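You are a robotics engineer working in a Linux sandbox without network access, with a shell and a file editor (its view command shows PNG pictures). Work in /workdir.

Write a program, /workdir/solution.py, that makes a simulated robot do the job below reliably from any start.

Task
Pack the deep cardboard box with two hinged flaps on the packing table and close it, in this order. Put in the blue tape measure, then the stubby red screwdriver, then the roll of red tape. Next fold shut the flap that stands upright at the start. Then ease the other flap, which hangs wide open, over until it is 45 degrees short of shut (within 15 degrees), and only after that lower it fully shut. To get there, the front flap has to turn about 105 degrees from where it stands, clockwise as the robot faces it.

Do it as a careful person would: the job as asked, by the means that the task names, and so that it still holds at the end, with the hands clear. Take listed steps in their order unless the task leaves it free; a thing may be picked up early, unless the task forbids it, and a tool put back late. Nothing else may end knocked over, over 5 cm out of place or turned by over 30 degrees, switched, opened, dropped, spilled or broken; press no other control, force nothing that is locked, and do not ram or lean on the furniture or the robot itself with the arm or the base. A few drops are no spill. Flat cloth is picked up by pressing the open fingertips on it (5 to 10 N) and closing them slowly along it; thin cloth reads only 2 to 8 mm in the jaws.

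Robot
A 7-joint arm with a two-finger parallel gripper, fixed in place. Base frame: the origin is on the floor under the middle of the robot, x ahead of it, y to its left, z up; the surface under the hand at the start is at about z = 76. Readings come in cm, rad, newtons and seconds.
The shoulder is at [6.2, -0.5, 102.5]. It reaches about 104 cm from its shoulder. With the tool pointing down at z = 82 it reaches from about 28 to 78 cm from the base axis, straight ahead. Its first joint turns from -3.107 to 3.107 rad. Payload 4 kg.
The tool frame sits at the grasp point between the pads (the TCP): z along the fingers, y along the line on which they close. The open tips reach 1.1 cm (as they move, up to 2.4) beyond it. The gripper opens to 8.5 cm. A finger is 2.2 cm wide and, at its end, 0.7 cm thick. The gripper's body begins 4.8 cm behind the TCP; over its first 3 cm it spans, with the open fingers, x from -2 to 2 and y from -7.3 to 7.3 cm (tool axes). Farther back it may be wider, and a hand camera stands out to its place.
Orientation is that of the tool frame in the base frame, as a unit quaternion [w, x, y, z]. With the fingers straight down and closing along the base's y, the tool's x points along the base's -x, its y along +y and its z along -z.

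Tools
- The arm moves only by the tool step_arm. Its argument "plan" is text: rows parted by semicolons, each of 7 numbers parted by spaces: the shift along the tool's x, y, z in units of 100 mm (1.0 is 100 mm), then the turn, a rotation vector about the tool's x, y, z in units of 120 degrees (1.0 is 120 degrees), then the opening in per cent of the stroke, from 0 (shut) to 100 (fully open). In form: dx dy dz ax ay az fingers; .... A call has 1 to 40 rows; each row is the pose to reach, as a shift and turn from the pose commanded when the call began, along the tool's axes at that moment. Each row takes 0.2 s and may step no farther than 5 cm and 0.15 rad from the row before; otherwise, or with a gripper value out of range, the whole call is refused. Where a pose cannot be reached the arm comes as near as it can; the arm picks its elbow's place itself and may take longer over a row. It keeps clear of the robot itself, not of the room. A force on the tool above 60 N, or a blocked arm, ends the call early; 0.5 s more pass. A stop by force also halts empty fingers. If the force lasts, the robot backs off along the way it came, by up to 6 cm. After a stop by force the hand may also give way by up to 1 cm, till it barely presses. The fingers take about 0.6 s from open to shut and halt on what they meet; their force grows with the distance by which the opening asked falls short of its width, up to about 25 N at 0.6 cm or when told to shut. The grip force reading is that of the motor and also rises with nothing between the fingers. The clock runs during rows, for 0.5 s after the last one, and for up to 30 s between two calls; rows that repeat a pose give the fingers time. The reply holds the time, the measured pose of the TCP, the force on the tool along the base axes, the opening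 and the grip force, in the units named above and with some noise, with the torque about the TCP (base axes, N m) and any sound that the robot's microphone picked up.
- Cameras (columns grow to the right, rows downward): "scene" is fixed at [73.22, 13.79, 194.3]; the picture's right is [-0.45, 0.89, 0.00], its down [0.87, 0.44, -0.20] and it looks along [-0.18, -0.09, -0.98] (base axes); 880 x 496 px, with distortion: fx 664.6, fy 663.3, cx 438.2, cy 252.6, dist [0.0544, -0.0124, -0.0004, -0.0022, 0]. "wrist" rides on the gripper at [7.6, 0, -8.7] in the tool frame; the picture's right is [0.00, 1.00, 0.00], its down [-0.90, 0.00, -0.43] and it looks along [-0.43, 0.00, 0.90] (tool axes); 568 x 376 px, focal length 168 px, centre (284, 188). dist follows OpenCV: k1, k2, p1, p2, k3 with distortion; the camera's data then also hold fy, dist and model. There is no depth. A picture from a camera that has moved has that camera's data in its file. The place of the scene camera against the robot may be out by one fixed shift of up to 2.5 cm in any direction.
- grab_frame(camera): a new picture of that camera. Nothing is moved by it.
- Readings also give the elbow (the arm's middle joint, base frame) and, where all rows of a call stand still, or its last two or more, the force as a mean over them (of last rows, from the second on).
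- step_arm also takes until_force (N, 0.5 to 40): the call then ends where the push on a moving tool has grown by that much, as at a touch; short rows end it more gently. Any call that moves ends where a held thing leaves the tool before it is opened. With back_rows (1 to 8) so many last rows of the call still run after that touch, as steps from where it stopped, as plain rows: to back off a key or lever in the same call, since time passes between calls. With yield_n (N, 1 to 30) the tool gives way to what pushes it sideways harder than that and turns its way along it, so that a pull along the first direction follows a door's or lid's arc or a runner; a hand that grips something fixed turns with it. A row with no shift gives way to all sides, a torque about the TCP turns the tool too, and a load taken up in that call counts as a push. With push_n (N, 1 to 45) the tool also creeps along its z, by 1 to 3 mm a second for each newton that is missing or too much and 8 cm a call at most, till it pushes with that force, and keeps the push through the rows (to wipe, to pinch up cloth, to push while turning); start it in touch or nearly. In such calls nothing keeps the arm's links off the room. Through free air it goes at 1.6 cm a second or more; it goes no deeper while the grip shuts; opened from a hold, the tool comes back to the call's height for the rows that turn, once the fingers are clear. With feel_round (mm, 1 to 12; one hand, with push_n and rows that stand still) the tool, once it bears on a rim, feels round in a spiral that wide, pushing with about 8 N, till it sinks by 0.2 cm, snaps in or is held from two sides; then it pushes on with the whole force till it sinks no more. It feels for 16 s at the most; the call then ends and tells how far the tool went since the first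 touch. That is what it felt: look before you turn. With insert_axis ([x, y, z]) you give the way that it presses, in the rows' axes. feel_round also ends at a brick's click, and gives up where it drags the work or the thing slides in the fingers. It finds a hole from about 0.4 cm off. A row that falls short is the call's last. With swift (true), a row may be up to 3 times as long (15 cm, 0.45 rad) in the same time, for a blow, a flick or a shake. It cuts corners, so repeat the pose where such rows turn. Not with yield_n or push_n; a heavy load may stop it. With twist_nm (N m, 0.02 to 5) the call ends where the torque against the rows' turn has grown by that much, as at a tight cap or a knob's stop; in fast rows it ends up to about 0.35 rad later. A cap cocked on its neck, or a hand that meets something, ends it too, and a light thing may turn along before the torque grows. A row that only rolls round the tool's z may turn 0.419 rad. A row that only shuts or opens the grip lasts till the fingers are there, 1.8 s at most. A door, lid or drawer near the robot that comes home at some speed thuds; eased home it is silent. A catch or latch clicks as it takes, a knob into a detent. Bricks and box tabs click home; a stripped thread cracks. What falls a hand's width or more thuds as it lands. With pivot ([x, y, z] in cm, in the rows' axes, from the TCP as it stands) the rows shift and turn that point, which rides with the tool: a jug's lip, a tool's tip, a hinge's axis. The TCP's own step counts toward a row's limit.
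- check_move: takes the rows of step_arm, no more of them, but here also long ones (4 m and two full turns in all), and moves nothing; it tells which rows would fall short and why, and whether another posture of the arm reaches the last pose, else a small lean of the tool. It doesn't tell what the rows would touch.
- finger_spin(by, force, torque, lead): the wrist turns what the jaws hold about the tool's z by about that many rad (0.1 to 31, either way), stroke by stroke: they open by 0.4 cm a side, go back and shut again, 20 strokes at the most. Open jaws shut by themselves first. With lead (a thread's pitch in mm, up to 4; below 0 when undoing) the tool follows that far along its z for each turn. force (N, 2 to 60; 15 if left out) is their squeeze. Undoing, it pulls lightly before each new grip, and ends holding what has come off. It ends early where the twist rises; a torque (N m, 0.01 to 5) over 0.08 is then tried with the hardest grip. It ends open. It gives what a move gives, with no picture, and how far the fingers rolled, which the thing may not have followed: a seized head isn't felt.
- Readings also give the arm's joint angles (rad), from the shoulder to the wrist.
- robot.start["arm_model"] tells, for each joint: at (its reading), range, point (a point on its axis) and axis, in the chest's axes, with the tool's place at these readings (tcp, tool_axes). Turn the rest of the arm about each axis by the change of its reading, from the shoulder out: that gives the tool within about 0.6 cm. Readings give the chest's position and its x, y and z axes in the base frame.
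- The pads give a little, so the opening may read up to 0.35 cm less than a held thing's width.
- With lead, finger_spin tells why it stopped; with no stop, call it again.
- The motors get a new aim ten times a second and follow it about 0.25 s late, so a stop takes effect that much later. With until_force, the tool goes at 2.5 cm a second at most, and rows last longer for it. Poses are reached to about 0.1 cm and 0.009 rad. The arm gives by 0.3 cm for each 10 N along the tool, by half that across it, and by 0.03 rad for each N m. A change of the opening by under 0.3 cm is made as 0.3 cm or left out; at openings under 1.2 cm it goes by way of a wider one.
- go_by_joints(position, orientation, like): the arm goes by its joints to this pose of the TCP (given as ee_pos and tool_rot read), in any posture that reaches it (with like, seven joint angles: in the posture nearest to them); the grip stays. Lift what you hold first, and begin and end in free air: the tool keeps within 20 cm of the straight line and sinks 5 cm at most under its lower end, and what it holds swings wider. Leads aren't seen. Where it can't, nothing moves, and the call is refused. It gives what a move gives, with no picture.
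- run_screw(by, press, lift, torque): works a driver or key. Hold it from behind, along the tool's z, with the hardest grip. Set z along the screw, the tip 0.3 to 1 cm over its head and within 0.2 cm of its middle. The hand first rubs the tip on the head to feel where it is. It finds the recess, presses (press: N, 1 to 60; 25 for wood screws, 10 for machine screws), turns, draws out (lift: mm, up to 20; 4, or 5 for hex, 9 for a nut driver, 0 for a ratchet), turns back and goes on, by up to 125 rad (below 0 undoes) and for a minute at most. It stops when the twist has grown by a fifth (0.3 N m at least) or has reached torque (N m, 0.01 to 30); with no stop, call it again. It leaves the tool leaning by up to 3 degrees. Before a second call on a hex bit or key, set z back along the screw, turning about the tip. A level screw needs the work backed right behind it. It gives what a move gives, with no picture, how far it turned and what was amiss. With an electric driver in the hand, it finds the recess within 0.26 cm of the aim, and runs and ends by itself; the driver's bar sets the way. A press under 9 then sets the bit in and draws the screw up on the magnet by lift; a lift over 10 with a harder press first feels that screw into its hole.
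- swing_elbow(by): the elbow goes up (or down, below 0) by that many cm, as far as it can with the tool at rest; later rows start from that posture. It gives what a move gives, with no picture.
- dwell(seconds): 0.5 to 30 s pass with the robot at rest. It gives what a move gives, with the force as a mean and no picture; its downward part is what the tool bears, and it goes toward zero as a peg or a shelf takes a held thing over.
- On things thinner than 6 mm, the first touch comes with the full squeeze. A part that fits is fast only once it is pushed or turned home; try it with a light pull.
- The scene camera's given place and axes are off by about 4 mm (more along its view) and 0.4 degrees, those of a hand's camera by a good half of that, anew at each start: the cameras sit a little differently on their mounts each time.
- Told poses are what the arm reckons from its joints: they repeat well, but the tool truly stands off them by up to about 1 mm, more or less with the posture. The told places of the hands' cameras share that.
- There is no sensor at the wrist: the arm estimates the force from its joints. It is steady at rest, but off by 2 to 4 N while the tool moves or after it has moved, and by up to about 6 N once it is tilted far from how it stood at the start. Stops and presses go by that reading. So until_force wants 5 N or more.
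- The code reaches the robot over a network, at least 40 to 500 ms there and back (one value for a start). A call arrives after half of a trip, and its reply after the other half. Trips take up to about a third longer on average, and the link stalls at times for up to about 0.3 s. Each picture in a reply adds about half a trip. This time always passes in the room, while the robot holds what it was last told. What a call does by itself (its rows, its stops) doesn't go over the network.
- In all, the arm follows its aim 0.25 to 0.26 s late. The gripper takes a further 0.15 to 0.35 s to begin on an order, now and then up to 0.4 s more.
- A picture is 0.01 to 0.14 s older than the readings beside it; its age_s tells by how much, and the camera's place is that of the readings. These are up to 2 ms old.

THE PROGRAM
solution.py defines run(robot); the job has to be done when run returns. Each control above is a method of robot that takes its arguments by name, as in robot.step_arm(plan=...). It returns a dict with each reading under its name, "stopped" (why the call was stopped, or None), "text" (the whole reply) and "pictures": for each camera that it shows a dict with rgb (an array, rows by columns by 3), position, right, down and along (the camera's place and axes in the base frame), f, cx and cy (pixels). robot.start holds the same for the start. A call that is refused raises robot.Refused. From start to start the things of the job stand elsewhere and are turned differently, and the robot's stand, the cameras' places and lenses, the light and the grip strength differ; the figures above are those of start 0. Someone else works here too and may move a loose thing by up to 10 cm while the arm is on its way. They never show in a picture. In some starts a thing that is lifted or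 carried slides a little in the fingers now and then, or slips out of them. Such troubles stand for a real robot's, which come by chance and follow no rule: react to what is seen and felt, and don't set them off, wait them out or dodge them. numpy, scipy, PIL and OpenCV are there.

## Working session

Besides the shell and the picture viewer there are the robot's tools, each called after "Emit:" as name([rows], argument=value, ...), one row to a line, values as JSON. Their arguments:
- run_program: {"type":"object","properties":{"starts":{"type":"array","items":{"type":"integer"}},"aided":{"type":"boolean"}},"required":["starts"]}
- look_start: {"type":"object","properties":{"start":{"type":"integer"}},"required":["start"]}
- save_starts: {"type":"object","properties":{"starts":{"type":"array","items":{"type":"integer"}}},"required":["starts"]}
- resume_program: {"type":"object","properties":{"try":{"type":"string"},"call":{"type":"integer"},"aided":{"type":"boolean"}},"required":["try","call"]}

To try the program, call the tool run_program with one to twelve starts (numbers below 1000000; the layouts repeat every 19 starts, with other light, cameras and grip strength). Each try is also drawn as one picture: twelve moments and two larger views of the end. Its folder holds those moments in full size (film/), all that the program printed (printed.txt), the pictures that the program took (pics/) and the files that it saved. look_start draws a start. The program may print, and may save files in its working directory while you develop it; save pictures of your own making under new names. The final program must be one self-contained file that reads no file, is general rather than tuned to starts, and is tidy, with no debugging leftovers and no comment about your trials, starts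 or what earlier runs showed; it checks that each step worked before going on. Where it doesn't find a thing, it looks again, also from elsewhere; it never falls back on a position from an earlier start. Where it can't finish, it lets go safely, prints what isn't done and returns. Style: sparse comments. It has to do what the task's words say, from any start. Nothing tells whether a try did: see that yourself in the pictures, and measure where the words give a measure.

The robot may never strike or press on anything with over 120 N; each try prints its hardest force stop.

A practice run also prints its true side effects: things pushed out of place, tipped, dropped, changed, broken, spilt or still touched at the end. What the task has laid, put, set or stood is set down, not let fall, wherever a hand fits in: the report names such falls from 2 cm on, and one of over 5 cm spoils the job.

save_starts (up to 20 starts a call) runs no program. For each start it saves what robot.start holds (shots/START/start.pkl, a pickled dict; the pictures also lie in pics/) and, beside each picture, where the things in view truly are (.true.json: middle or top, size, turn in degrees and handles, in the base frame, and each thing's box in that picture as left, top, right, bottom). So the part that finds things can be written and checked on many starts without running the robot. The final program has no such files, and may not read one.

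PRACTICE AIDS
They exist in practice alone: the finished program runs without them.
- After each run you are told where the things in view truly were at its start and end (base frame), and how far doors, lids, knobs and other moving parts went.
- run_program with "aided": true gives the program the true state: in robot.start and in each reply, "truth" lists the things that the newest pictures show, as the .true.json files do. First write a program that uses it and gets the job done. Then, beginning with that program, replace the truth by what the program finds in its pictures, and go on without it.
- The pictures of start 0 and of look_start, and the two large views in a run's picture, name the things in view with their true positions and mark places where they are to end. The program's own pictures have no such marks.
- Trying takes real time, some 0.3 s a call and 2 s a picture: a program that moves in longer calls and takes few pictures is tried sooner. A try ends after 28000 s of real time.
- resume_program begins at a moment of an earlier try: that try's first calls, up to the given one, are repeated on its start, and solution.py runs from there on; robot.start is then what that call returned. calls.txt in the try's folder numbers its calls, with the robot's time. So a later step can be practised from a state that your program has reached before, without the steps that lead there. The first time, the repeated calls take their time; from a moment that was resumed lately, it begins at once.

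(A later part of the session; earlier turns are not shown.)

Emit:
run_program(starts=[11,8], aided=true)

```text
start 11: the program ran to its end; ended at 392 s after 166 calls; force stops 0; side effects: none; picture: runs/027_start11/film.png
truly, at the start (base frame, cm): tape measure middle [49.6, 17.0, 79.3], turned 90.0 degrees; open cardboard box middle [84.6, -10.0, 89.5], turned 174.0 degrees; stubby screwdriver middle [40.4, 25.0, 77.6], turned 81.0 degrees; insulating tape middle [47.3, -12.3, 76.9], turned -17.0 degrees; back flap middle [82.7, -29.7, 112.6], turned to 90.0 degrees (shut 0.0, open 170.0); front flap middle [87.3, 18.1, 107.9], turned to 150.3 degrees (shut 0.0, open 170.0)
truly, at the end (base frame, cm): tape measure middle [50.1, 16.8, 79.3], turned 90.0 degrees; open cardboard box middle [89.0, -10.3, 89.5], turned 176.0 degrees; stubby screwdriver middle [40.4, 25.0, 77.6], turned 81.0 degrees; insulating tape middle [47.3, -12.3, 76.9], turned -17.0 degrees; back flap middle [87.5, -30.0, 112.6], turned to 90.0 degrees (shut 0.0, open 170.0); front flap middle [91.0, 17.8, 107.9], turned to 150.4 degrees (shut 0.0, open 170.0)
truly, parts that move: back flap turns from 0 (shut) to 170 (open) degrees: 90 at the start, 90 to 90 on the way, 90 at the end; front flap turns from 0 (shut) to 170 (open) degrees: 150.3 at the start, 150.3 to 150.4 on the way, 150.4 at the end
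Stopped: the tape measure could not be put in the box. Not done: put in the tape measure, put in the screwdriver, put in the roll of tape, shut the upright flap, ease the other flap to 45 degrees, shut the other flap.
calls 166 cpu 135 stops 0 approaches 16 pushes 0

start 8: the program ran to its end; ended at 394 s after 167 calls; force stops 0; side effects: carton was pushed out of place; picture: runs/027_start8/film.png
truly, at the start (base frame, cm): tape measure middle [49.5, 25.0, 79.3], turned 159.0 degrees; open cardboard box middle [84.1, 6.9, 89.5], turned -177.0 degrees; stubby screwdriver middle [45.5, 2.5, 77.6], turned -98.0 degrees; insulating tape middle [59.2, -10.8, 76.9], turned 104.0 degrees; back flap middle [85.2, -12.9, 112.6], turned to 90.0 degrees (shut 0.0, open 170.0); front flap middle [82.5, 35.0, 107.9], turned to 150.3 degrees (shut 0.0, open 170.0)
truly, at the end (base frame, cm): tape measure middle [49.6, 25.5, 79.3], turned 150.0 degrees; open cardboard box middle [89.2, 7.3, 89.5], turned -176.0 degrees; stubby screwdriver middle [45.5, 2.5, 77.6], turned -98.0 degrees; insulating tape middle [59.2, -10.8, 76.9], turned 104.0 degrees; back flap middle [90.6, -12.5, 112.6], turned to 90.0 degrees (shut 0.0, open 170.0); front flap middle [87.2, 35.4, 107.9], turned to 150.4 degrees (shut 0.0, open 170.0)
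truly, parts that move: back flap turns from 0 (shut) to 170 (open) degrees: 90 at the start, 90 to 90 on the way, 90 at the end; front flap turns from 0 (shut) to 170 (open) degrees: 150.3 at the start, 150.3 to 150.4 on the way, 150.4 at the end
Stopped: the tape measure could not be put in the box. Not done: put in the tape measure, put in the screwdriver, put in the roll of tape, shut the upright flap, ease the other flap to 45 degrees, shut the other flap.
calls 167 cpu 122 stops 0 approaches 16 pushes 0
```

```bash
cd /workdir/dev; ls; cat mk.sh; wc -l src/*.py; cat inj_far.py
```

```text
a1.py
a2.py
a3.py
a4.py
aided1.py
an2.py
d1.py
d10.py
d11.py
d12.py
d13.py
d14.py
d2.py
d3.py
d4.py
d5.py
d6.py
d7.py
d8.py
d9.py
devlog.py
follow_snip.py
inj_drop_lift.py
inj_far.py
inj_measure_only.py
inj_wall.py
kin0.py
lib.py
mk.sh
show.sh
src
src_v1
src_v2
src_v3
t_box.py
t_box2.py
t_chk.py
t_far.py
t_far2.py
t_flap.py
t_flap2.py
t_flip.py
t_held.py
t_in.py
t_in2.py
t_plan.py
t_push.py
t_push2.py
t_sweep.py
t_thing.py
t_thing2.py
t_wall.py
tray0.py
tune.py
util.py
#!/bin/bash
cd /workdir/dev
if [ "$1" = final ]; then cat src/p*.py > ../solution.py; else cat src/p*.py devlog.py > ../solution.py; fi
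python -c "compile(open('/workdir/solution.py').read(),'s','exec')"
   58 src/p0_head.py
  311 src/p1_arm.py
  239 src/p2_plan.py
  339 src/p3_see.py
  119 src/p4_move.py
  301 src/p5_job.py
 1367 total

# push the box away from the robot first
_survey=Job.survey
def _far(self):
    _survey(self); box=self.box; n=box.axes[:,1]*np.sign(box.axes[:,1]@[box.x,box.y,0]); self.set_grip(0)
    p=np.array([box.x,box.y,TABLE+7])-(10.45+4.5)*n; want=unit(n-UP)
    def task(tcp,tool): return np.concatenate([5*(tcp-p),10*(tool[...,2]-want),3*tool[...,2:,1]],-1)
    self.arm.set_hand(0); q=self.arm.postures_for(task,self.room(),p,1)[0,0]
    say('INJECT far',self.travel(q,self.fixtures()+[table_top()]))
    tcp,tool=self.aim; far=84.0-np.hypot(box.x-6.2,box.y)-1.0
    self.glide([(tcp+(4.5-2.2+far)*n,tool)],0.5); self.glide([(tcp,tool),(tcp+10*UP-3*n,tool)])
    self.find_box(self.box)
Job.survey=_far
```

```bash
cd /workdir/dev; cat src/p0_head.py src/p1*.py
```

```text
"""Pack three things into a deep two-flap box, then fold its flaps shut. Units: cm, rad, N."""
from collections import namedtuple
from contextlib import suppress
from dataclasses import dataclass, replace
from functools import cached_property, partial
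from itertools import cycle

import cv2
import numpy as np
from scipy.sparse.csgraph import dijkstra
from scipy.spatial.transform import Rotation

UP = np.array([0.0, 0.0, 1.0])
TABLE = 76.0
RIM = TABLE + 27.0
BOX_HALF = np.array([20.0, 10.45])
TRAY_HALF = np.array([18.5, 18.5, 4.7])
WALL = 0.4
HINGE = 19.8
FLAP_LENGTH = 19.1
BACK, FRONT = -1, 1
FULL_OPEN = 8.5
CAMERA_AT = np.array([7.6, 0.0, -8.7])


class Trouble(Exception):
    """A step of the job could not be done."""


def unit(v):
    return v / np.maximum(np.linalg.norm(v, axis=-1, keepdims=True), 1e-9)


def skew(v):
    return np.cross(np.eye(3), v[..., None, :])


def heading(angle):
    return np.array([np.cos(angle), np.sin(angle), 0.0])


def level_axes(yaw):
    return np.column_stack([heading(yaw), heading(yaw + np.pi / 2), UP])


def beyond(value, low, high):
    return value - np.clip(value, low, high)


def columns(*parts):
    return np.stack(np.broadcast_arrays(*parts), -1)


def tool_pose(reply):
    w, x, y, z = reply["tool_rot"]
    return np.array(reply["ee_pos"], float), Rotation.from_quat([x, y, z, w]).as_matrix()


# ---------------------------------------------------------------- the arm and the room

# A block in the room; the parts of the robot named in `spare` are allowed to touch it.
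Solid = namedtuple("Solid", "centre axes half spare", defaults=[()])
Posture = namedtuple("Posture", "turns points axes tcp tool")
UPPER_ARM, HAND, FINGER, TIP, LOAD = range(5)
STAND = [Solid(np.array([0.0, 5.0, 37.0]), np.eye(3), np.array([17.0, 19.0, 37.5])),
         Solid(np.array([6.0, 0.0, 91.0]), np.eye(3), np.array([5.0, 6.0, 16.0]), (UPPER_ARM,)),
         Solid(np.array([-8.0, 18.0, 125.0]), np.eye(3), np.array([4.0, 4.0, 55.0])),
         Solid(np.array([-6.0, 18.0, 170.0]), np.eye(3), np.array([10.0, 10.0, 12.0]))]


def tip_depth(opening):
    """How far the fingertips reach beyond the TCP."""
    return np.sqrt(5.7 ** 2 - (opening / 2 - 0.5) ** 2) - 3.2


def hand_balls(opening):
    """Balls (x, y, z, radius, part) that cover the gripper, in the tool frame."""
    balls = [(0, 0, z, 3.8, HAND) for z in (-20, -18, -16, -14, -12.5)]
    balls += [(0, y, -7.0, 2.2, HAND) for y in (-1.8, 1.8)]
    balls += [(-4.2, y, z, 1.5, HAND) for y in (-0.8, 0.8) for z in (-11.2, -9.3)]
    balls += [(6.4, y, -15.0, 1.5, HAND) for y in (-3.4, -1.1, 1.1, 3.4)]
    balls += [(4.4, y, -15.0, 1.5, HAND) for y in (-3.0, 3.0)]
    balls += [(8.2, 0, -10.0, 2.1, HAND), (5.2, 0, -11.0, 1.0, HAND)]
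    tip = tip_depth(opening)
    swing = 0.61 - np.arcsin((opening / 2 - 0.5) / 5.7)
    knuckle = np.array([2.8 + 3.15 * np.cos(swing), -8.7 + 3.15 * np.sin(swing)])
    joint = np.array([opening / 2 + 2.3, tip - 5.1])
    inner = np.array([opening / 2 + 1.1, tip - 5.0])
    for side in (-1, 1):
        for y, z in (knuckle, (knuckle + joint) / 2, joint, inner, (inner + [1.3, -8.0]) / 2):
            balls += [(x, side * y, z, 1.05, HAND) for x in (-0.95, 0.95)]
        y = side * (opening / 2 + 0.35)
        balls += [(0, y + side * 0.3, tip - 3.8, 1.3, FINGER)]
        balls += [(x, y, tip - back, 0.6, TIP) for x in (-0.6, 0.6) for back in (0.55, 2.0)]
    return balls


class Arm:
    """Kinematics, a ball model of the links, and planning among solids."""

    def __init__(self, start):
        model = start["arm_model"]
        chest, origin = np.array(start["chest axes"]), np.array(start["chest position"])
        self.at = np.array(model["at"])
        self.axis = unit(np.array(model["axis"]) @ chest)
        self.point = np.array(model["point"]) @ chest + origin
        self.tcp = np.array(model["tcp"]) @ chest + origin
        self.tool = Rotation.from_matrix((np.array(model["tool_axes"]) @ chest).T).as_matrix()
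        self.low, self.high = np.array(model["range"]).T + np.array([[0.07], [-0.07]])
        self.cross = skew(self.axis)
        self.random = np.random.default_rng(0)
        self.set_hand(FULL_OPEN)

    def set_hand(self, opening, load=()):
        """Rebuild the ball model for this opening and these balls of a held thing."""
        p, a = self.point, self.axis
        rows = [(2, p[1] + t * (p[3] - p[1]), 5.4, UPPER_ARM) for t in np.linspace(0.25, 0.9, 6)]
        rows += [(3, p[3] + s * a[3], 4.9, UPPER_ARM) for s in (-2.2, 2.2)]
        rows += [(3, p[3] + t * (p[4] - p[3]), r, HAND) for t, r in
                 ((0.2, 5.6), (0.37, 4.9), (0.54, 4.3), (0.7, 3.9), (0.85, 3.7), (1.0, 3.7))]
        for link, way in ((4, unit(p[4] - p[5])), (5, unit(p[6] - p[5]))):
            rows += [(link, p[5] + 8.0 * way, 3.7, HAND)]
            rows += [(link, p[5] + far * way + side * wide * a[5], 3.7, HAND)
                     for far, wide in ((5.5, 0.7), (2.8, 1.3)) for side in (-1, 1)]
        rows += [(5, p[5] + s * a[5], 3.7, HAND) for s in (-1.6, 1.6)]
        for *xyz, radius, part in hand_balls(opening) + [(*ball, LOAD) for ball in load]:
            rows.append((6, self.tcp + self.tool @ xyz, radius, part))
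        self.link, centres, self.radius, self.part = (np.array(c) for c in zip(*rows))
        self.offsets = [centres[self.link == i] - p[i] for i in range(7)]

    def posture(self, q):
        turn, point = np.eye(3), np.broadcast_to(self.point[0], q.shape[:-1] + (3,))
        ends = np.vstack([self.point[1:], self.tcp])
        turns, points = [], []
        for i, k in enumerate(self.cross):
            angle = (q[..., i] - self.at[i])[..., None, None]
            turn = turn @ (np.eye(3) + np.sin(angle) * k + (1 - np.cos(angle)) * (k @ k))
            turns.append(turn)
            points.append(point)
            point = point + turn @ (ends[i] - self.point[i])
        axes = np.stack([t @ a for t, a in zip(turns, self.axis)], -2)
        return Posture(turns, np.stack(points, -2), axes, point, turn @ self.tool)

    def balls(self, posture):
        return np.concatenate([posture.points[..., i, None, :] + self.offsets[i] @ turn.swapaxes(-1, -2)
                               for i, turn in enumerate(posture.turns)], -2)

    def gaps(self, balls, solids, with_way=False):
        """Each ball's distance to the nearest solid, and the way in which it grows."""
        gap, way = np.full(balls.shape[:-1], 99.0), np.zeros(balls.shape)
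        for solid in solids:
            local = (balls - solid.centre[..., None, :]) @ solid.axes
            excess = np.abs(local) - solid.half
            out = np.maximum(excess, 0)
            most = np.maximum(np.maximum(excess[..., 0], excess[..., 1]), excess[..., 2])
            far = np.sqrt(np.einsum("...i,...i", out, out)) + np.minimum(most, 0) - self.radius
            for part in solid.spare:
                far[..., self.part == part] = 99.0
            nearer = far < gap
            gap = np.where(nearer, far, gap)
            if with_way:
                out = (out + 1e-6 * (excess == most[..., None])) * np.sign(local)
                way = np.where(nearer[..., None], out @ solid.axes.swapaxes(-1, -2), way)
        return (gap, unit(way)) if with_way else gap

    def clearance(self, q, solids):
        return self.gaps(self.balls(self.posture(q)), solids).min(-1)

    @staticmethod
    def jacobian(posture):
        return np.concatenate([np.cross(posture.axes, posture.tcp[..., None, :] - posture.points), posture.axes], -1)

    def knot_terms(self, q, now, task, solids, margin):
        """Residuals and their derivatives at each knot: the task, nearness to solids, joint comfort."""
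        jac, tiny = self.jacobian(now), 1e-4
        miss = task(now.tcp, now.tool)
        nudged = task(now.tcp + tiny * np.moveaxis(jac[..., :3], -2, 0),
                      now.tool + tiny * skew(np.moveaxis(now.axes, -2, 0)) @ now.tool)
        terms = [(miss, np.moveaxis(nudged - miss, 0, -1) / tiny)]
        if solids:
            balls = self.balls(now)
            gap, way = self.gaps(balls, solids, with_way=True)
            near = np.maximum(1 - gap / margin, 0)
            slope = (np.cross(balls, way) @ now.axes.swapaxes(-1, -2)
                     - way @ np.cross(now.axes, now.points).swapaxes(-1, -2))
            slope *= np.arange(7) <= self.link[:, None]
            bent = np.minimum(near, 1.5)
            terms.append((3 * bent * (2 * near - bent), -6 / margin * bent[..., None] * slope))
        over = beyond(q, self.low + 0.2, self.high - 0.12)
        ease = np.array([0, 0, 0.2, 0, 0.1, 0, 0.03])
        terms += [(6 * over, 6 * (over != 0)[..., None] * np.eye(7)),
                  (ease * q, np.broadcast_to(np.diag(ease), q.shape + (7,)))]
        return np.concatenate([t[0] for t in terms], -1), np.concatenate([t[1] for t in terms], -2)

    def linearise(self, q, task, solids, margin):
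        count, knots = q.shape[:2]
        now = self.posture(q)
        miss, slope = self.knot_terms(q, now, task, solids, margin)
        cost = (miss ** 2).sum((1, 2))
        grad = np.einsum("bnm,bnmj->bnj", miss, slope)
        hess = np.zeros((count, knots, knots, 7, 7))
        k = np.arange(knots)
        hess[:, k, k] = slope.swapaxes(-1, -2) @ slope
        if knots > 1:
            # step_arm adds no motion along the null space of the Jacobian, so a path must not need any
            null = np.linalg.svd(self.jacobian(self.posture((q[:, 1:] + q[:, :-1]) / 2)))[0][..., -1]
            weight = 6.0 * np.eye(7) + 2000 * null[..., :, None] * null[..., None, :]
            step = np.diff(q, axis=1)
            pull = (weight @ step[..., None])[..., 0]
            cost += (pull * step).sum((1, 2))
            grad[:, 1:] += pull
            grad[:, :-1] -= pull
            hess[:, k[1:], k[1:]] += weight
            hess[:, k[:-1], k[:-1]] += weight
            hess[:, k[1:], k[:-1]] -= weight
            hess[:, k[:-1], k[1:]] -= weight
        return cost, grad.reshape(count, -1), hess.swapaxes(2, 3).reshape(count, 7 * knots, -1)

    def optimise(self, q, task, solids, margin=3.0, rounds=20):
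        """Improve a batch of joint paths (paths, knots, 7) by damped least squares."""
        q = q.copy()
        cost, grad, hess = self.linearise(q, task, solids, margin)
        damping = np.full(len(q), 10.0)
        for _ in range(rounds):
            stiff = hess + damping[:, None, None] * np.eye(hess.shape[-1])
            step = np.linalg.solve(stiff, -grad[..., None]).reshape(q.shape)
            step *= np.minimum(1, 0.5 / (np.abs(step).max((1, 2), keepdims=True) + 1e-9))
            moved = np.clip(q + step, np.minimum(self.low, q), np.maximum(self.high, q))
            new = self.linearise(moved, task, solids, margin)
            better = new[0] < cost
            for old, value in zip((q, cost, grad, hess), (moved, *new)):
                old[better] = value[better]
            damping = np.where(better, damping / 4, damping * 6)
        return q, cost

    def postures_for(self, task, solids, near, keep, margin=3.0, seeds=40):
        """A few unlike postures that meet a task close to the point `near`, best first."""
        q = self.random.normal([0, 0.6, 0, 1.2, 0, 1.0, 0], [0.4, 0.3, 0.4, 0.4, 0.7, 0.6, 0], (seeds, 1, 7))
        q[..., 0] += np.arctan2(near[1], near[0] - self.point[0, 0])
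        q[:, 0, 6] = np.linspace(-2.8, 2.8, seeds)
        q, _ = self.optimise(np.clip(q, self.low, self.high), task, [], rounds=12)
        q, cost = self.optimise(q, task, solids, margin, rounds=25)
        picks = []
        for i in np.argsort(cost):
            if len(picks) < keep and all(np.abs(q[i] - q[j]).max() > 0.5 for j in picks):
                picks.append(i)
        return q[picks]

    def grow(self, q, knots, stage, margin=3.0):
        """Draw single postures out into paths; stage(s) gives the task and solids, s of the way out."""
        q = np.repeat(q, knots, axis=1)
        for share in np.linspace(0, 1, 8)[1:-1]:
            q, _ = self.optimise(q, *stage(share), margin, rounds=5)
        return self.optimise(q, *stage(1.0), margin, rounds=25)

    def route(self, start, goal, solids, margin):
        """Joint waypoints from start to goal that keep clear of the solids, or None."""
        def gaps(q):
            balls = self.balls(self.posture(q))
            return columns(*(self.gaps(balls, [solid]).min(-1) for solid in solids))

        def clear(a, b):
            """Near its ends, the route may be as close to a solid as they are."""
            q = np.linspace(a, b, int(np.abs(b - a) @ [40, 40, 25, 25, 14, 14, 5]) + 3)
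            away = np.linalg.norm(q[:, None] - ends, axis=-1, keepdims=True)
            return np.all(gaps(q) >= np.minimum(margin, (end_gaps - 0.3 + 4 * away).min(1)))

        ends = np.array([start, goal])
        end_gaps = gaps(ends)
        if clear(start, goal):
            return ends
        for spread in (0.3, 0.5, 0.8):
            share = np.clip(self.random.uniform(-0.4, 1.4, (500, 1)), 0, 1)
            nodes = start + share * (goal - start) + self.random.normal(
                size=(500, 7)) * self.random.uniform(0.2, 1, (500, 1)) * spread
            nodes = np.clip(nodes, self.low + 0.05, self.high - 0.05)
            nodes = np.vstack([ends, nodes[self.clearance(nodes, solids) > margin + 1][:220]])
            tcp = self.posture(nodes).tcp
            length = (np.linalg.norm((nodes[:, None] - nodes) * [1, 1, 0.7, 0.7, 0.5, 0.5, 0.2], axis=-1)
                      + np.linalg.norm(tcp[:, None] - tcp, axis=-1) / 30) ** 1.3 + 0.1
            known = {}
            while len(known) < 400:
                far, parent = dijkstra(length, indices=1, return_predecessors=True)
                if np.isinf(far[0]):
                    break
                chain = [0]
                while chain[-1] != 1:
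                    chain.append(parent[chain[-1]])
                for a, b in zip(chain, chain[1:]):
                    if (a, b) not in known:
                        known[a, b] = clear(nodes[a], nodes[b])
                    if not known[a, b]:
                        length[a, b] = length[b, a] = np.inf
                        break
                else:
                    return nodes[chain]
        return None


@dataclass(frozen=True)
class Box:
    """The box; its long axis points from the back (upright) flap to the front flap."""
    x: float
    y: float
    yaw: float
    back: float = np.radians(90)
    front: float = np.radians(150)

    @property
    def axes(self):
        return level_axes(self.yaw)

    def place(self, local):
        return np.asarray(local, float) @ self.axes.T + [self.x, self.y, 0]

    def local(self, point):
        return (point - np.array([self.x, self.y, 0])) @ self.axes

    def holds(self, points):
        return (np.abs(self.local(points)[..., :2]) < BOX_HALF).all(-1)

    def lies_like(self, other, far, turn):
        return np.hypot(self.x - other.x, self.y - other.y) < far and np.cos(self.yaw - other.yaw) > np.cos(turn)

    def angle(self, end):
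        return self.front if end == FRONT else self.back

    def with_angle(self, end, angle):
        return replace(self, **{"front" if end == FRONT else "back": angle})

    def flap_frame(self, end, angle):
        """The hinge's middle, and the axes: out along the flap, along the hinge, off its outer face."""
        cos, sin = np.cos(angle)[..., None], np.sin(angle)[..., None]
        out, side = end * self.axes[:, 0], self.axes[:, 1]
        return self.place([end * HINGE, 0, RIM + 0.1]), columns(sin * UP - cos * out, side, sin * out + cos * UP)

    def flap(self, end, angle=None, spare=()):
        hinge, axes = self.flap_frame(end, self.angle(end) if angle is None else angle)
        return Solid(hinge + axes[..., 0] * FLAP_LENGTH / 2, axes,
                     np.array([FLAP_LENGTH / 2, BOX_HALF[1], WALL / 2]), spare)

    def block(self, spare=()):
        return Solid(self.place([0, 0, (TABLE + RIM) / 2]), self.axes, np.r_[BOX_HALF, (RIM - TABLE) / 2], spare)

    def flaps(self):
        return [self.flap(BACK), self.flap(FRONT)]

    def over_front_flap(self):
        """Where a load should not be carried."""
        centre = self.place([HINGE + FLAP_LENGTH / 2 + 1, 0, RIM + 40])
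        return Solid(centre, self.axes, np.array([FLAP_LENGTH / 2, BOX_HALF[1], 40]), (UPPER_ARM, HAND, FINGER, TIP))

    def shell(self):
        return walls_of(self.block()) + self.flaps()


def walls_of(carton):
    walls = []
    for axis in (0, 1):
        half = np.where(np.arange(3) == axis, WALL / 2, carton.half)
        shift = carton.axes[:, axis] * (carton.half[axis] - WALL / 2)
        walls += [Solid(carton.centre + side * shift, carton.axes, half) for side in (-1, 1)]
    return walls


def table_top(spare=(), raised=0.0):
    return Solid(np.array([0.0, 0.0, TABLE + raised - 20]), np.eye(3), np.array([200.0, 200.0, 20.0]), spare)
```

```bash
cd /workdir/dev; cat src/p2*.py
```

```text
# ---------------------------------------------------------------- things and motion plans

RED, DARK, BLUE, METAL, HOLE, AROUND = range(6)


def hoops(axis, sections, centre=(0, 0, 0), count=20):
    """Points on circles round an axis; each section is (place along the axis, radius)."""
    turn = np.arange(count) * 2 * np.pi / count
    points = np.vstack([columns(at, r * np.cos(turn), r * np.sin(turn)) for at, r in sections])
    return np.roll(points, axis, axis=1) + centre


def prism(outline, half_width):
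    return np.array([(x, y, z) for x, z in outline for y in (-half_width, half_width)])


def ring_of_balls(axis, radius, size):
    return np.c_[hoops(axis, [(0, radius)], count=8), np.full(8, size)]


@dataclass(frozen=True, eq=False)
class Shape:
    """A thing in one resting pose. The jaws lie along its x and close along its y."""
    half: np.ndarray
    balls: np.ndarray
    looks: list  # convex parts as (colour, points); the first colour is the one to search for
    least_match: float
    width: float
    opening: float
    tips: float  # height of the fingertips in the grasp
    leans: tuple  # tolerable lean of the hand about y and about x
    grip: float = 0.0  # x of the place to hold
    ways: int = 1  # from how many directions it can be gripped; 0 for any
    leeway: float = 0.8  # how far the grasp must keep from other things

    def rolled(self, degrees, **grasp):
        """The same thing, tipped over about its x."""
        turn = Rotation.from_euler("x", degrees, degrees=True).as_matrix().T
        return replace(self, half=np.abs(self.half @ turn), balls=np.c_[self.balls[:, :3] @ turn, self.balls[:, 3]],
                       looks=[(colour, points @ turn) for colour, points in self.looks], **grasp)


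MEASURE = Shape(
    np.array([3.6, 1.6, 3.35]), ring_of_balls(1, 1.75, 1.6),
    [(DARK, np.vstack([hoops(1, [(-1.75, 2.65), (-1.4, 3.1), (1.4, 3.1), (1.75, 2.65)], (-0.25, 0, 0.1)),
                       prism([(-3.4, -3.3), (3.3, -3.3), (3.3, 0.5)], 1.25)])),
     (BLUE, prism([(1.45, 3.15), (1.45, 2.8), (2.55, 2.1), (2.55, 2.5)], 0.58)),
     *[(BLUE, hoops(1, [(y, 2.5)], (-0.25, 0, -0.1))) for y in (-1.75, 1.75)]],
    least_match=0.68, width=3.2, opening=6.0, tips=0.9, leans=(0.45, 0.22))
DRIVER = Shape(
    np.array([4.75, 1.8, 1.65]),
    np.array([[-3.1, 0, 0, 1.65], [-1.4, 0, 0, 1.65], [1.5, 0, 0, 0.6], [4.3, 0, 0, 0.45]]),
    [(RED, hoops(0, [(-4.55, 0.7), (-4.3, 1.35), (-3.55, 1.72)])),
     (DARK, hoops(0, [(-3.55, 1.7), (-2.6, 1.55), (-0.7, 1.1)])),
     (RED, hoops(0, [(-0.7, 1.18), (0.45, 1.18)])),
     (METAL, hoops(0, [(0.45, 0.2), (4.6, 0.15)], count=6))],
    least_match=0.66, width=3.4, opening=6.2, tips=0.35, leans=(0.35, 0.12), grip=-2.3)
ROLL = Shape(
    np.array([3.1, 3.1, 0.95]), ring_of_balls(2, 2.15, 0.95),
    [(RED, hoops(2, [(-0.95, 3.0), (0.95, 3.0)])), *[(HOLE, hoops(2, [(z, 1.9)])) for z in (-0.95, 0.95)]],
    least_match=0.75, width=6.2, opening=8.5, tips=0.25, leans=(0.25, 0.04), ways=0)
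FLAT_MEASURES = [MEASURE.rolled(turn, least_match=0.74, width=6.8, opening=8.5, tips=0.35, leans=(0.3, 0.06), ways=2)
                 for turn in (-90, 90)]
STANDING_ROLL = ROLL.rolled(90, least_match=0.83, width=1.9, opening=5.5, tips=1.0, leans=(0.45, 0.22), ways=1)

# What to pack, in order: its name, the ways it may lie, and where along the box it goes.
Item = namedtuple("Item", "name shapes slot")
ITEMS = [Item("tape measure", [MEASURE, *FLAT_MEASURES], -11.0),
         Item("screwdriver", [DRIVER], 11.0),
         Item("roll of tape", [ROLL, STANDING_ROLL], 0.0)]


@dataclass(frozen=True, eq=False)
class Thing:
    shape: Shape
    centre: np.ndarray
    yaw: float

    @property
    def axes(self):
        return level_axes(self.yaw)

    @property
    def grip(self):
        return self.centre + self.shape.grip * self.axes[:, 0]

    def solid(self):
        return Solid(self.centre, self.axes, self.shape.half)

    def lies_like(self, other, far, turn):
        """Whether the same grasp takes both."""
        return (self.shape.width == other.shape.width and np.linalg.norm(self.grip - other.grip) < far
                and abs(self.askew(other.yaw)) < turn)

    def askew(self, yaw):
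        """About how far jaws that lie at this yaw are turned from a way to grip it."""
        return np.sin(self.shape.ways * (yaw - self.yaw)) / max(self.shape.ways, 1)

    def points(self):
        return self.centre + self.shape.balls[:, :3] @ self.axes.T

    def load(self, tcp, tool):
        """Its balls in the frame of a tool that holds it."""
        return np.c_[(self.points() - tcp) @ tool, self.shape.balls[:, 3]]

    def carried(self, old, new):
        """The thing after the tool that holds it has gone from one pose to another."""
        turn = new[1] @ old[1].T
        x, y, _ = turn @ self.axes[:, 0]
        return Thing(self.shape, new[0] + turn @ (self.centre - old[0]), np.arctan2(y, x))

    def loosely(self):
        """The thing, to be pinched from any side: enough to slide it, not to carry it."""
        shape = replace(self.shape, ways=0, opening=FULL_OPEN, width=6.0, tips=1.2, leans=(0.35, 0.05), leeway=0.3)
        return replace(self, shape=shape)


def soft_abs(x):
    return np.sqrt(x * x + 0.001)


def best_path(arm, paths, cost, task, solids, least=0.3, limits=(1.5, 1.5, 1.5)):
    """The cheapest path that keeps `least` clear and whose first task terms keep within their limits, or None."""
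    now = arm.posture(paths)
    exact = (np.abs(task(now.tcp, now.tool)[..., :len(limits)]) < limits).all((1, 2))
    good = exact & (arm.clearance(paths, solids).min(1) >= least)
    return paths[np.argmin(np.where(good, cost, np.inf))] if good.any() else None


def plan_grasp(arm, thing, solids, start=None):
    """A path from the grasp back out to free air; `start` is a grasp posture to adjust, instead of a new one."""
    shape, grip = thing.shape, thing.grip
    floor = thing.centre[2] - shape.half[2]
    solids = solids + [table_top((FINGER, TIP))]
    arm.set_hand(shape.opening)

    def stage(share):
        back = share * np.array([0, 2.5, 5, 8, 11]) if share else np.zeros(1)

        def task(tcp, tool):
            x, y, z = np.moveaxis(tool, -1, 0)
            tips = tcp + (tip_depth(shape.width) + back[:, None]) * z
            sunk = 1.1 * soft_abs(x[..., 2]) + (shape.width / 2 + 0.7) * soft_abs(y[..., 2]) - 0.12
            aside = tips - (grip[2] - floor - shape.tips) * z - grip
            askew = thing.askew(np.arctan2(-y[..., 0], y[..., 1]))
            return columns(8 * aside[..., 0], 8 * aside[..., 1], 8 * (tips[..., 2] - sunk - floor - shape.tips),
                           30 * askew, x[..., 2] / shape.leans[0], y[..., 2] / shape.leans[1],
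                           10 * np.maximum(z[..., 2] + 0.6, 0))
        return task, solids

    least = shape.leeway / 2
    if start is None:
        least, start = shape.leeway, arm.postures_for(*stage(0), grip, keep=5)
    return best_path(arm, *arm.grow(start, 5, stage), *stage(1), least, (1.5, 1.5, 1.5, 5.0, 2.5, 2.5))


def plan_set_down(arm, box, shape, load, up, solids, slot, short):
    """A path from `short` over the box's floor out over its rim, for a load whose `up` is given in the tool frame."""
    solids = solids + box.shell() + [table_top((FINGER, TIP, LOAD))]
    arm.set_hand(shape.width + 1.0, load)
    lowest = np.vstack([load, [(x, y * (shape.width / 2 + 0.7), tip_depth(shape.width), 0)
                               for x in (-1.1, 1.1) for y in (-1, 1)]])
    middle = load[:, :3].mean(0)

    def stage(share):
        rise = share * np.array([0, 2, 4.5, 7, 10, 13, 16, 19, 22, 25, 28, 31]) if share else np.zeros(1)
        first = rise == 0

        def task(tcp, tool):
            heights = tcp[..., 2, None] + tool[..., 2, :] @ lowest[:, :3].T - lowest[:, 3]
            at, lean = box.local(tcp + tool @ middle), tool @ up
            sunk = np.maximum(RIM - tcp[..., 2], 0) / np.maximum(-tool[..., 2, 2], 0.5)
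            neck = box.local(tcp - sunk[..., None] * tool[..., 2])
            return columns(6 * (heights.min(-1) - TABLE - WALL - short - rise),
                           4 * beyond(at[..., 0], -15, 15), 4 * beyond(at[..., 1], -6.5, 6.5),
                           4 * beyond(neck[..., 0], -15, 15), 4 * beyond(neck[..., 1], -5.5, 5.5),
                           first * 0.25 * (at[..., 0] - slot), first * 5 * lean[..., 0], first * 5 * lean[..., 1],
                           10 * np.maximum(tool[..., 2, 2] + 0.6, 0))
        return task, solids

    paths, _ = arm.grow(arm.postures_for(*stage(0), box.place([slot, 0, 0]), keep=5), 12, stage)
    loose, bottom = stage(1)[0], arm.posture(paths[:, :1]).tcp

    def straight(tcp, tool):
        """The first centimetres run along the fingers, so that they slide off the load without pushing it."""
        aside = np.einsum("...i,...ij->...j", tcp - bottom, tool)[..., :2]
        return np.concatenate([loose(tcp, tool), 4 * aside * (np.arange(12) < 3)[:, None]], -1)

    return best_path(arm, *arm.optimise(paths, straight, solids), loose, solids, least=0.0)


def plan_push(arm, box, end, first, last, solids):
    """A path on which the shut fingers push a flap from one angle to another, with two knots to lead in and out.

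    The tips press on the outer face; where that is out of reach, the fingers hook over the flap's edge.
    """
    count = int(abs(first - last) / 0.17) + 2
    angles = np.r_[first, first, np.linspace(first, last, count), last, last]
    off = np.r_[2.5, 2, np.zeros(count), 2, 2.5]
    back = np.r_[5, np.zeros(count + 2), 5]
    solids = solids + [box.block((FINGER, TIP)), box.flap(-end, spare=(FINGER, TIP)), table_top(raised=8)]
    arm.set_hand(0)

    def stage(seed, share):
        knots = slice(None) if share else slice(1)
        angle = seed + share * (angles[knots] - seed)
        hinge, axes = box.flap_frame(end, angle)

        def task(tcp, tool):
            tip = tcp + (tip_depth(0) + share * back[knots, None]) * tool[..., 2]
            tip = np.einsum("...ni,nij->...nj", tip - hinge, axes)
            side_x, side_y, way = np.einsum("...nik,nij->k...nj", tool, axes)
            hook = np.clip(way[..., 2], 0, 0.8)
            flank = (1.1 * soft_abs(side_x[..., 2]) + 0.7 * soft_abs(side_y[..., 2])) / (1 - hook ** 2)
            inset = columns(FLAP_LENGTH - tip[..., 0], BOX_HALF[1] - tip[..., 1], BOX_HALF[1] + tip[..., 1])
            inward = columns(-way[..., 0], -way[..., 1], way[..., 1])
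            overhang = (inset / np.maximum(inward, 0.1)).min(-1)
            return columns(8 * (tip[..., 2] - hook * overhang - flank - WALL / 2 - share * off[knots]),
                           8 * beyond(tip[..., 0], 12.0, FLAP_LENGTH - 2.4 + 1.3 * hook),
                           8 * beyond(tip[..., 1], -8.0 - 1.3 * hook, 8.0 + 1.3 * hook),
                           0.4 * (tip[..., 0] - FLAP_LENGTH + 2.6), 0.5 * beyond(tip[..., 1], -6.5, 6.5),
                           2.0 * np.maximum(way[..., 2] + 0.3, 0), 20 * np.maximum(way[..., 2] - 0.65, 0))
        return task, solids + [box.flap(end, angle, (FINGER, TIP))]

    grown = [arm.grow(arm.postures_for(*stage(seed, 0), box.flap(end, seed).centre, keep=6),
                      len(angles), partial(stage, seed)) for seed in (first, (first + last) / 2)]
    return best_path(arm, *map(np.concatenate, zip(*grown)), *stage(first, 1))


def plan_view(arm, target, eye, solids):
    """Postures in which the hand's camera looks at `target` from near `eye`."""
    def task(tcp, tool):
        camera = tcp + tool @ CAMERA_AT
        sight = unit(target - camera) - tool @ unit(np.array([-0.1, 0, 1.0]))
        return np.concatenate([12 * sight, 0.4 * (camera - eye)], -1)

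    return arm.postures_for(task, solids, eye, keep=3, margin=7.0, seeds=12)[:, 0]
```

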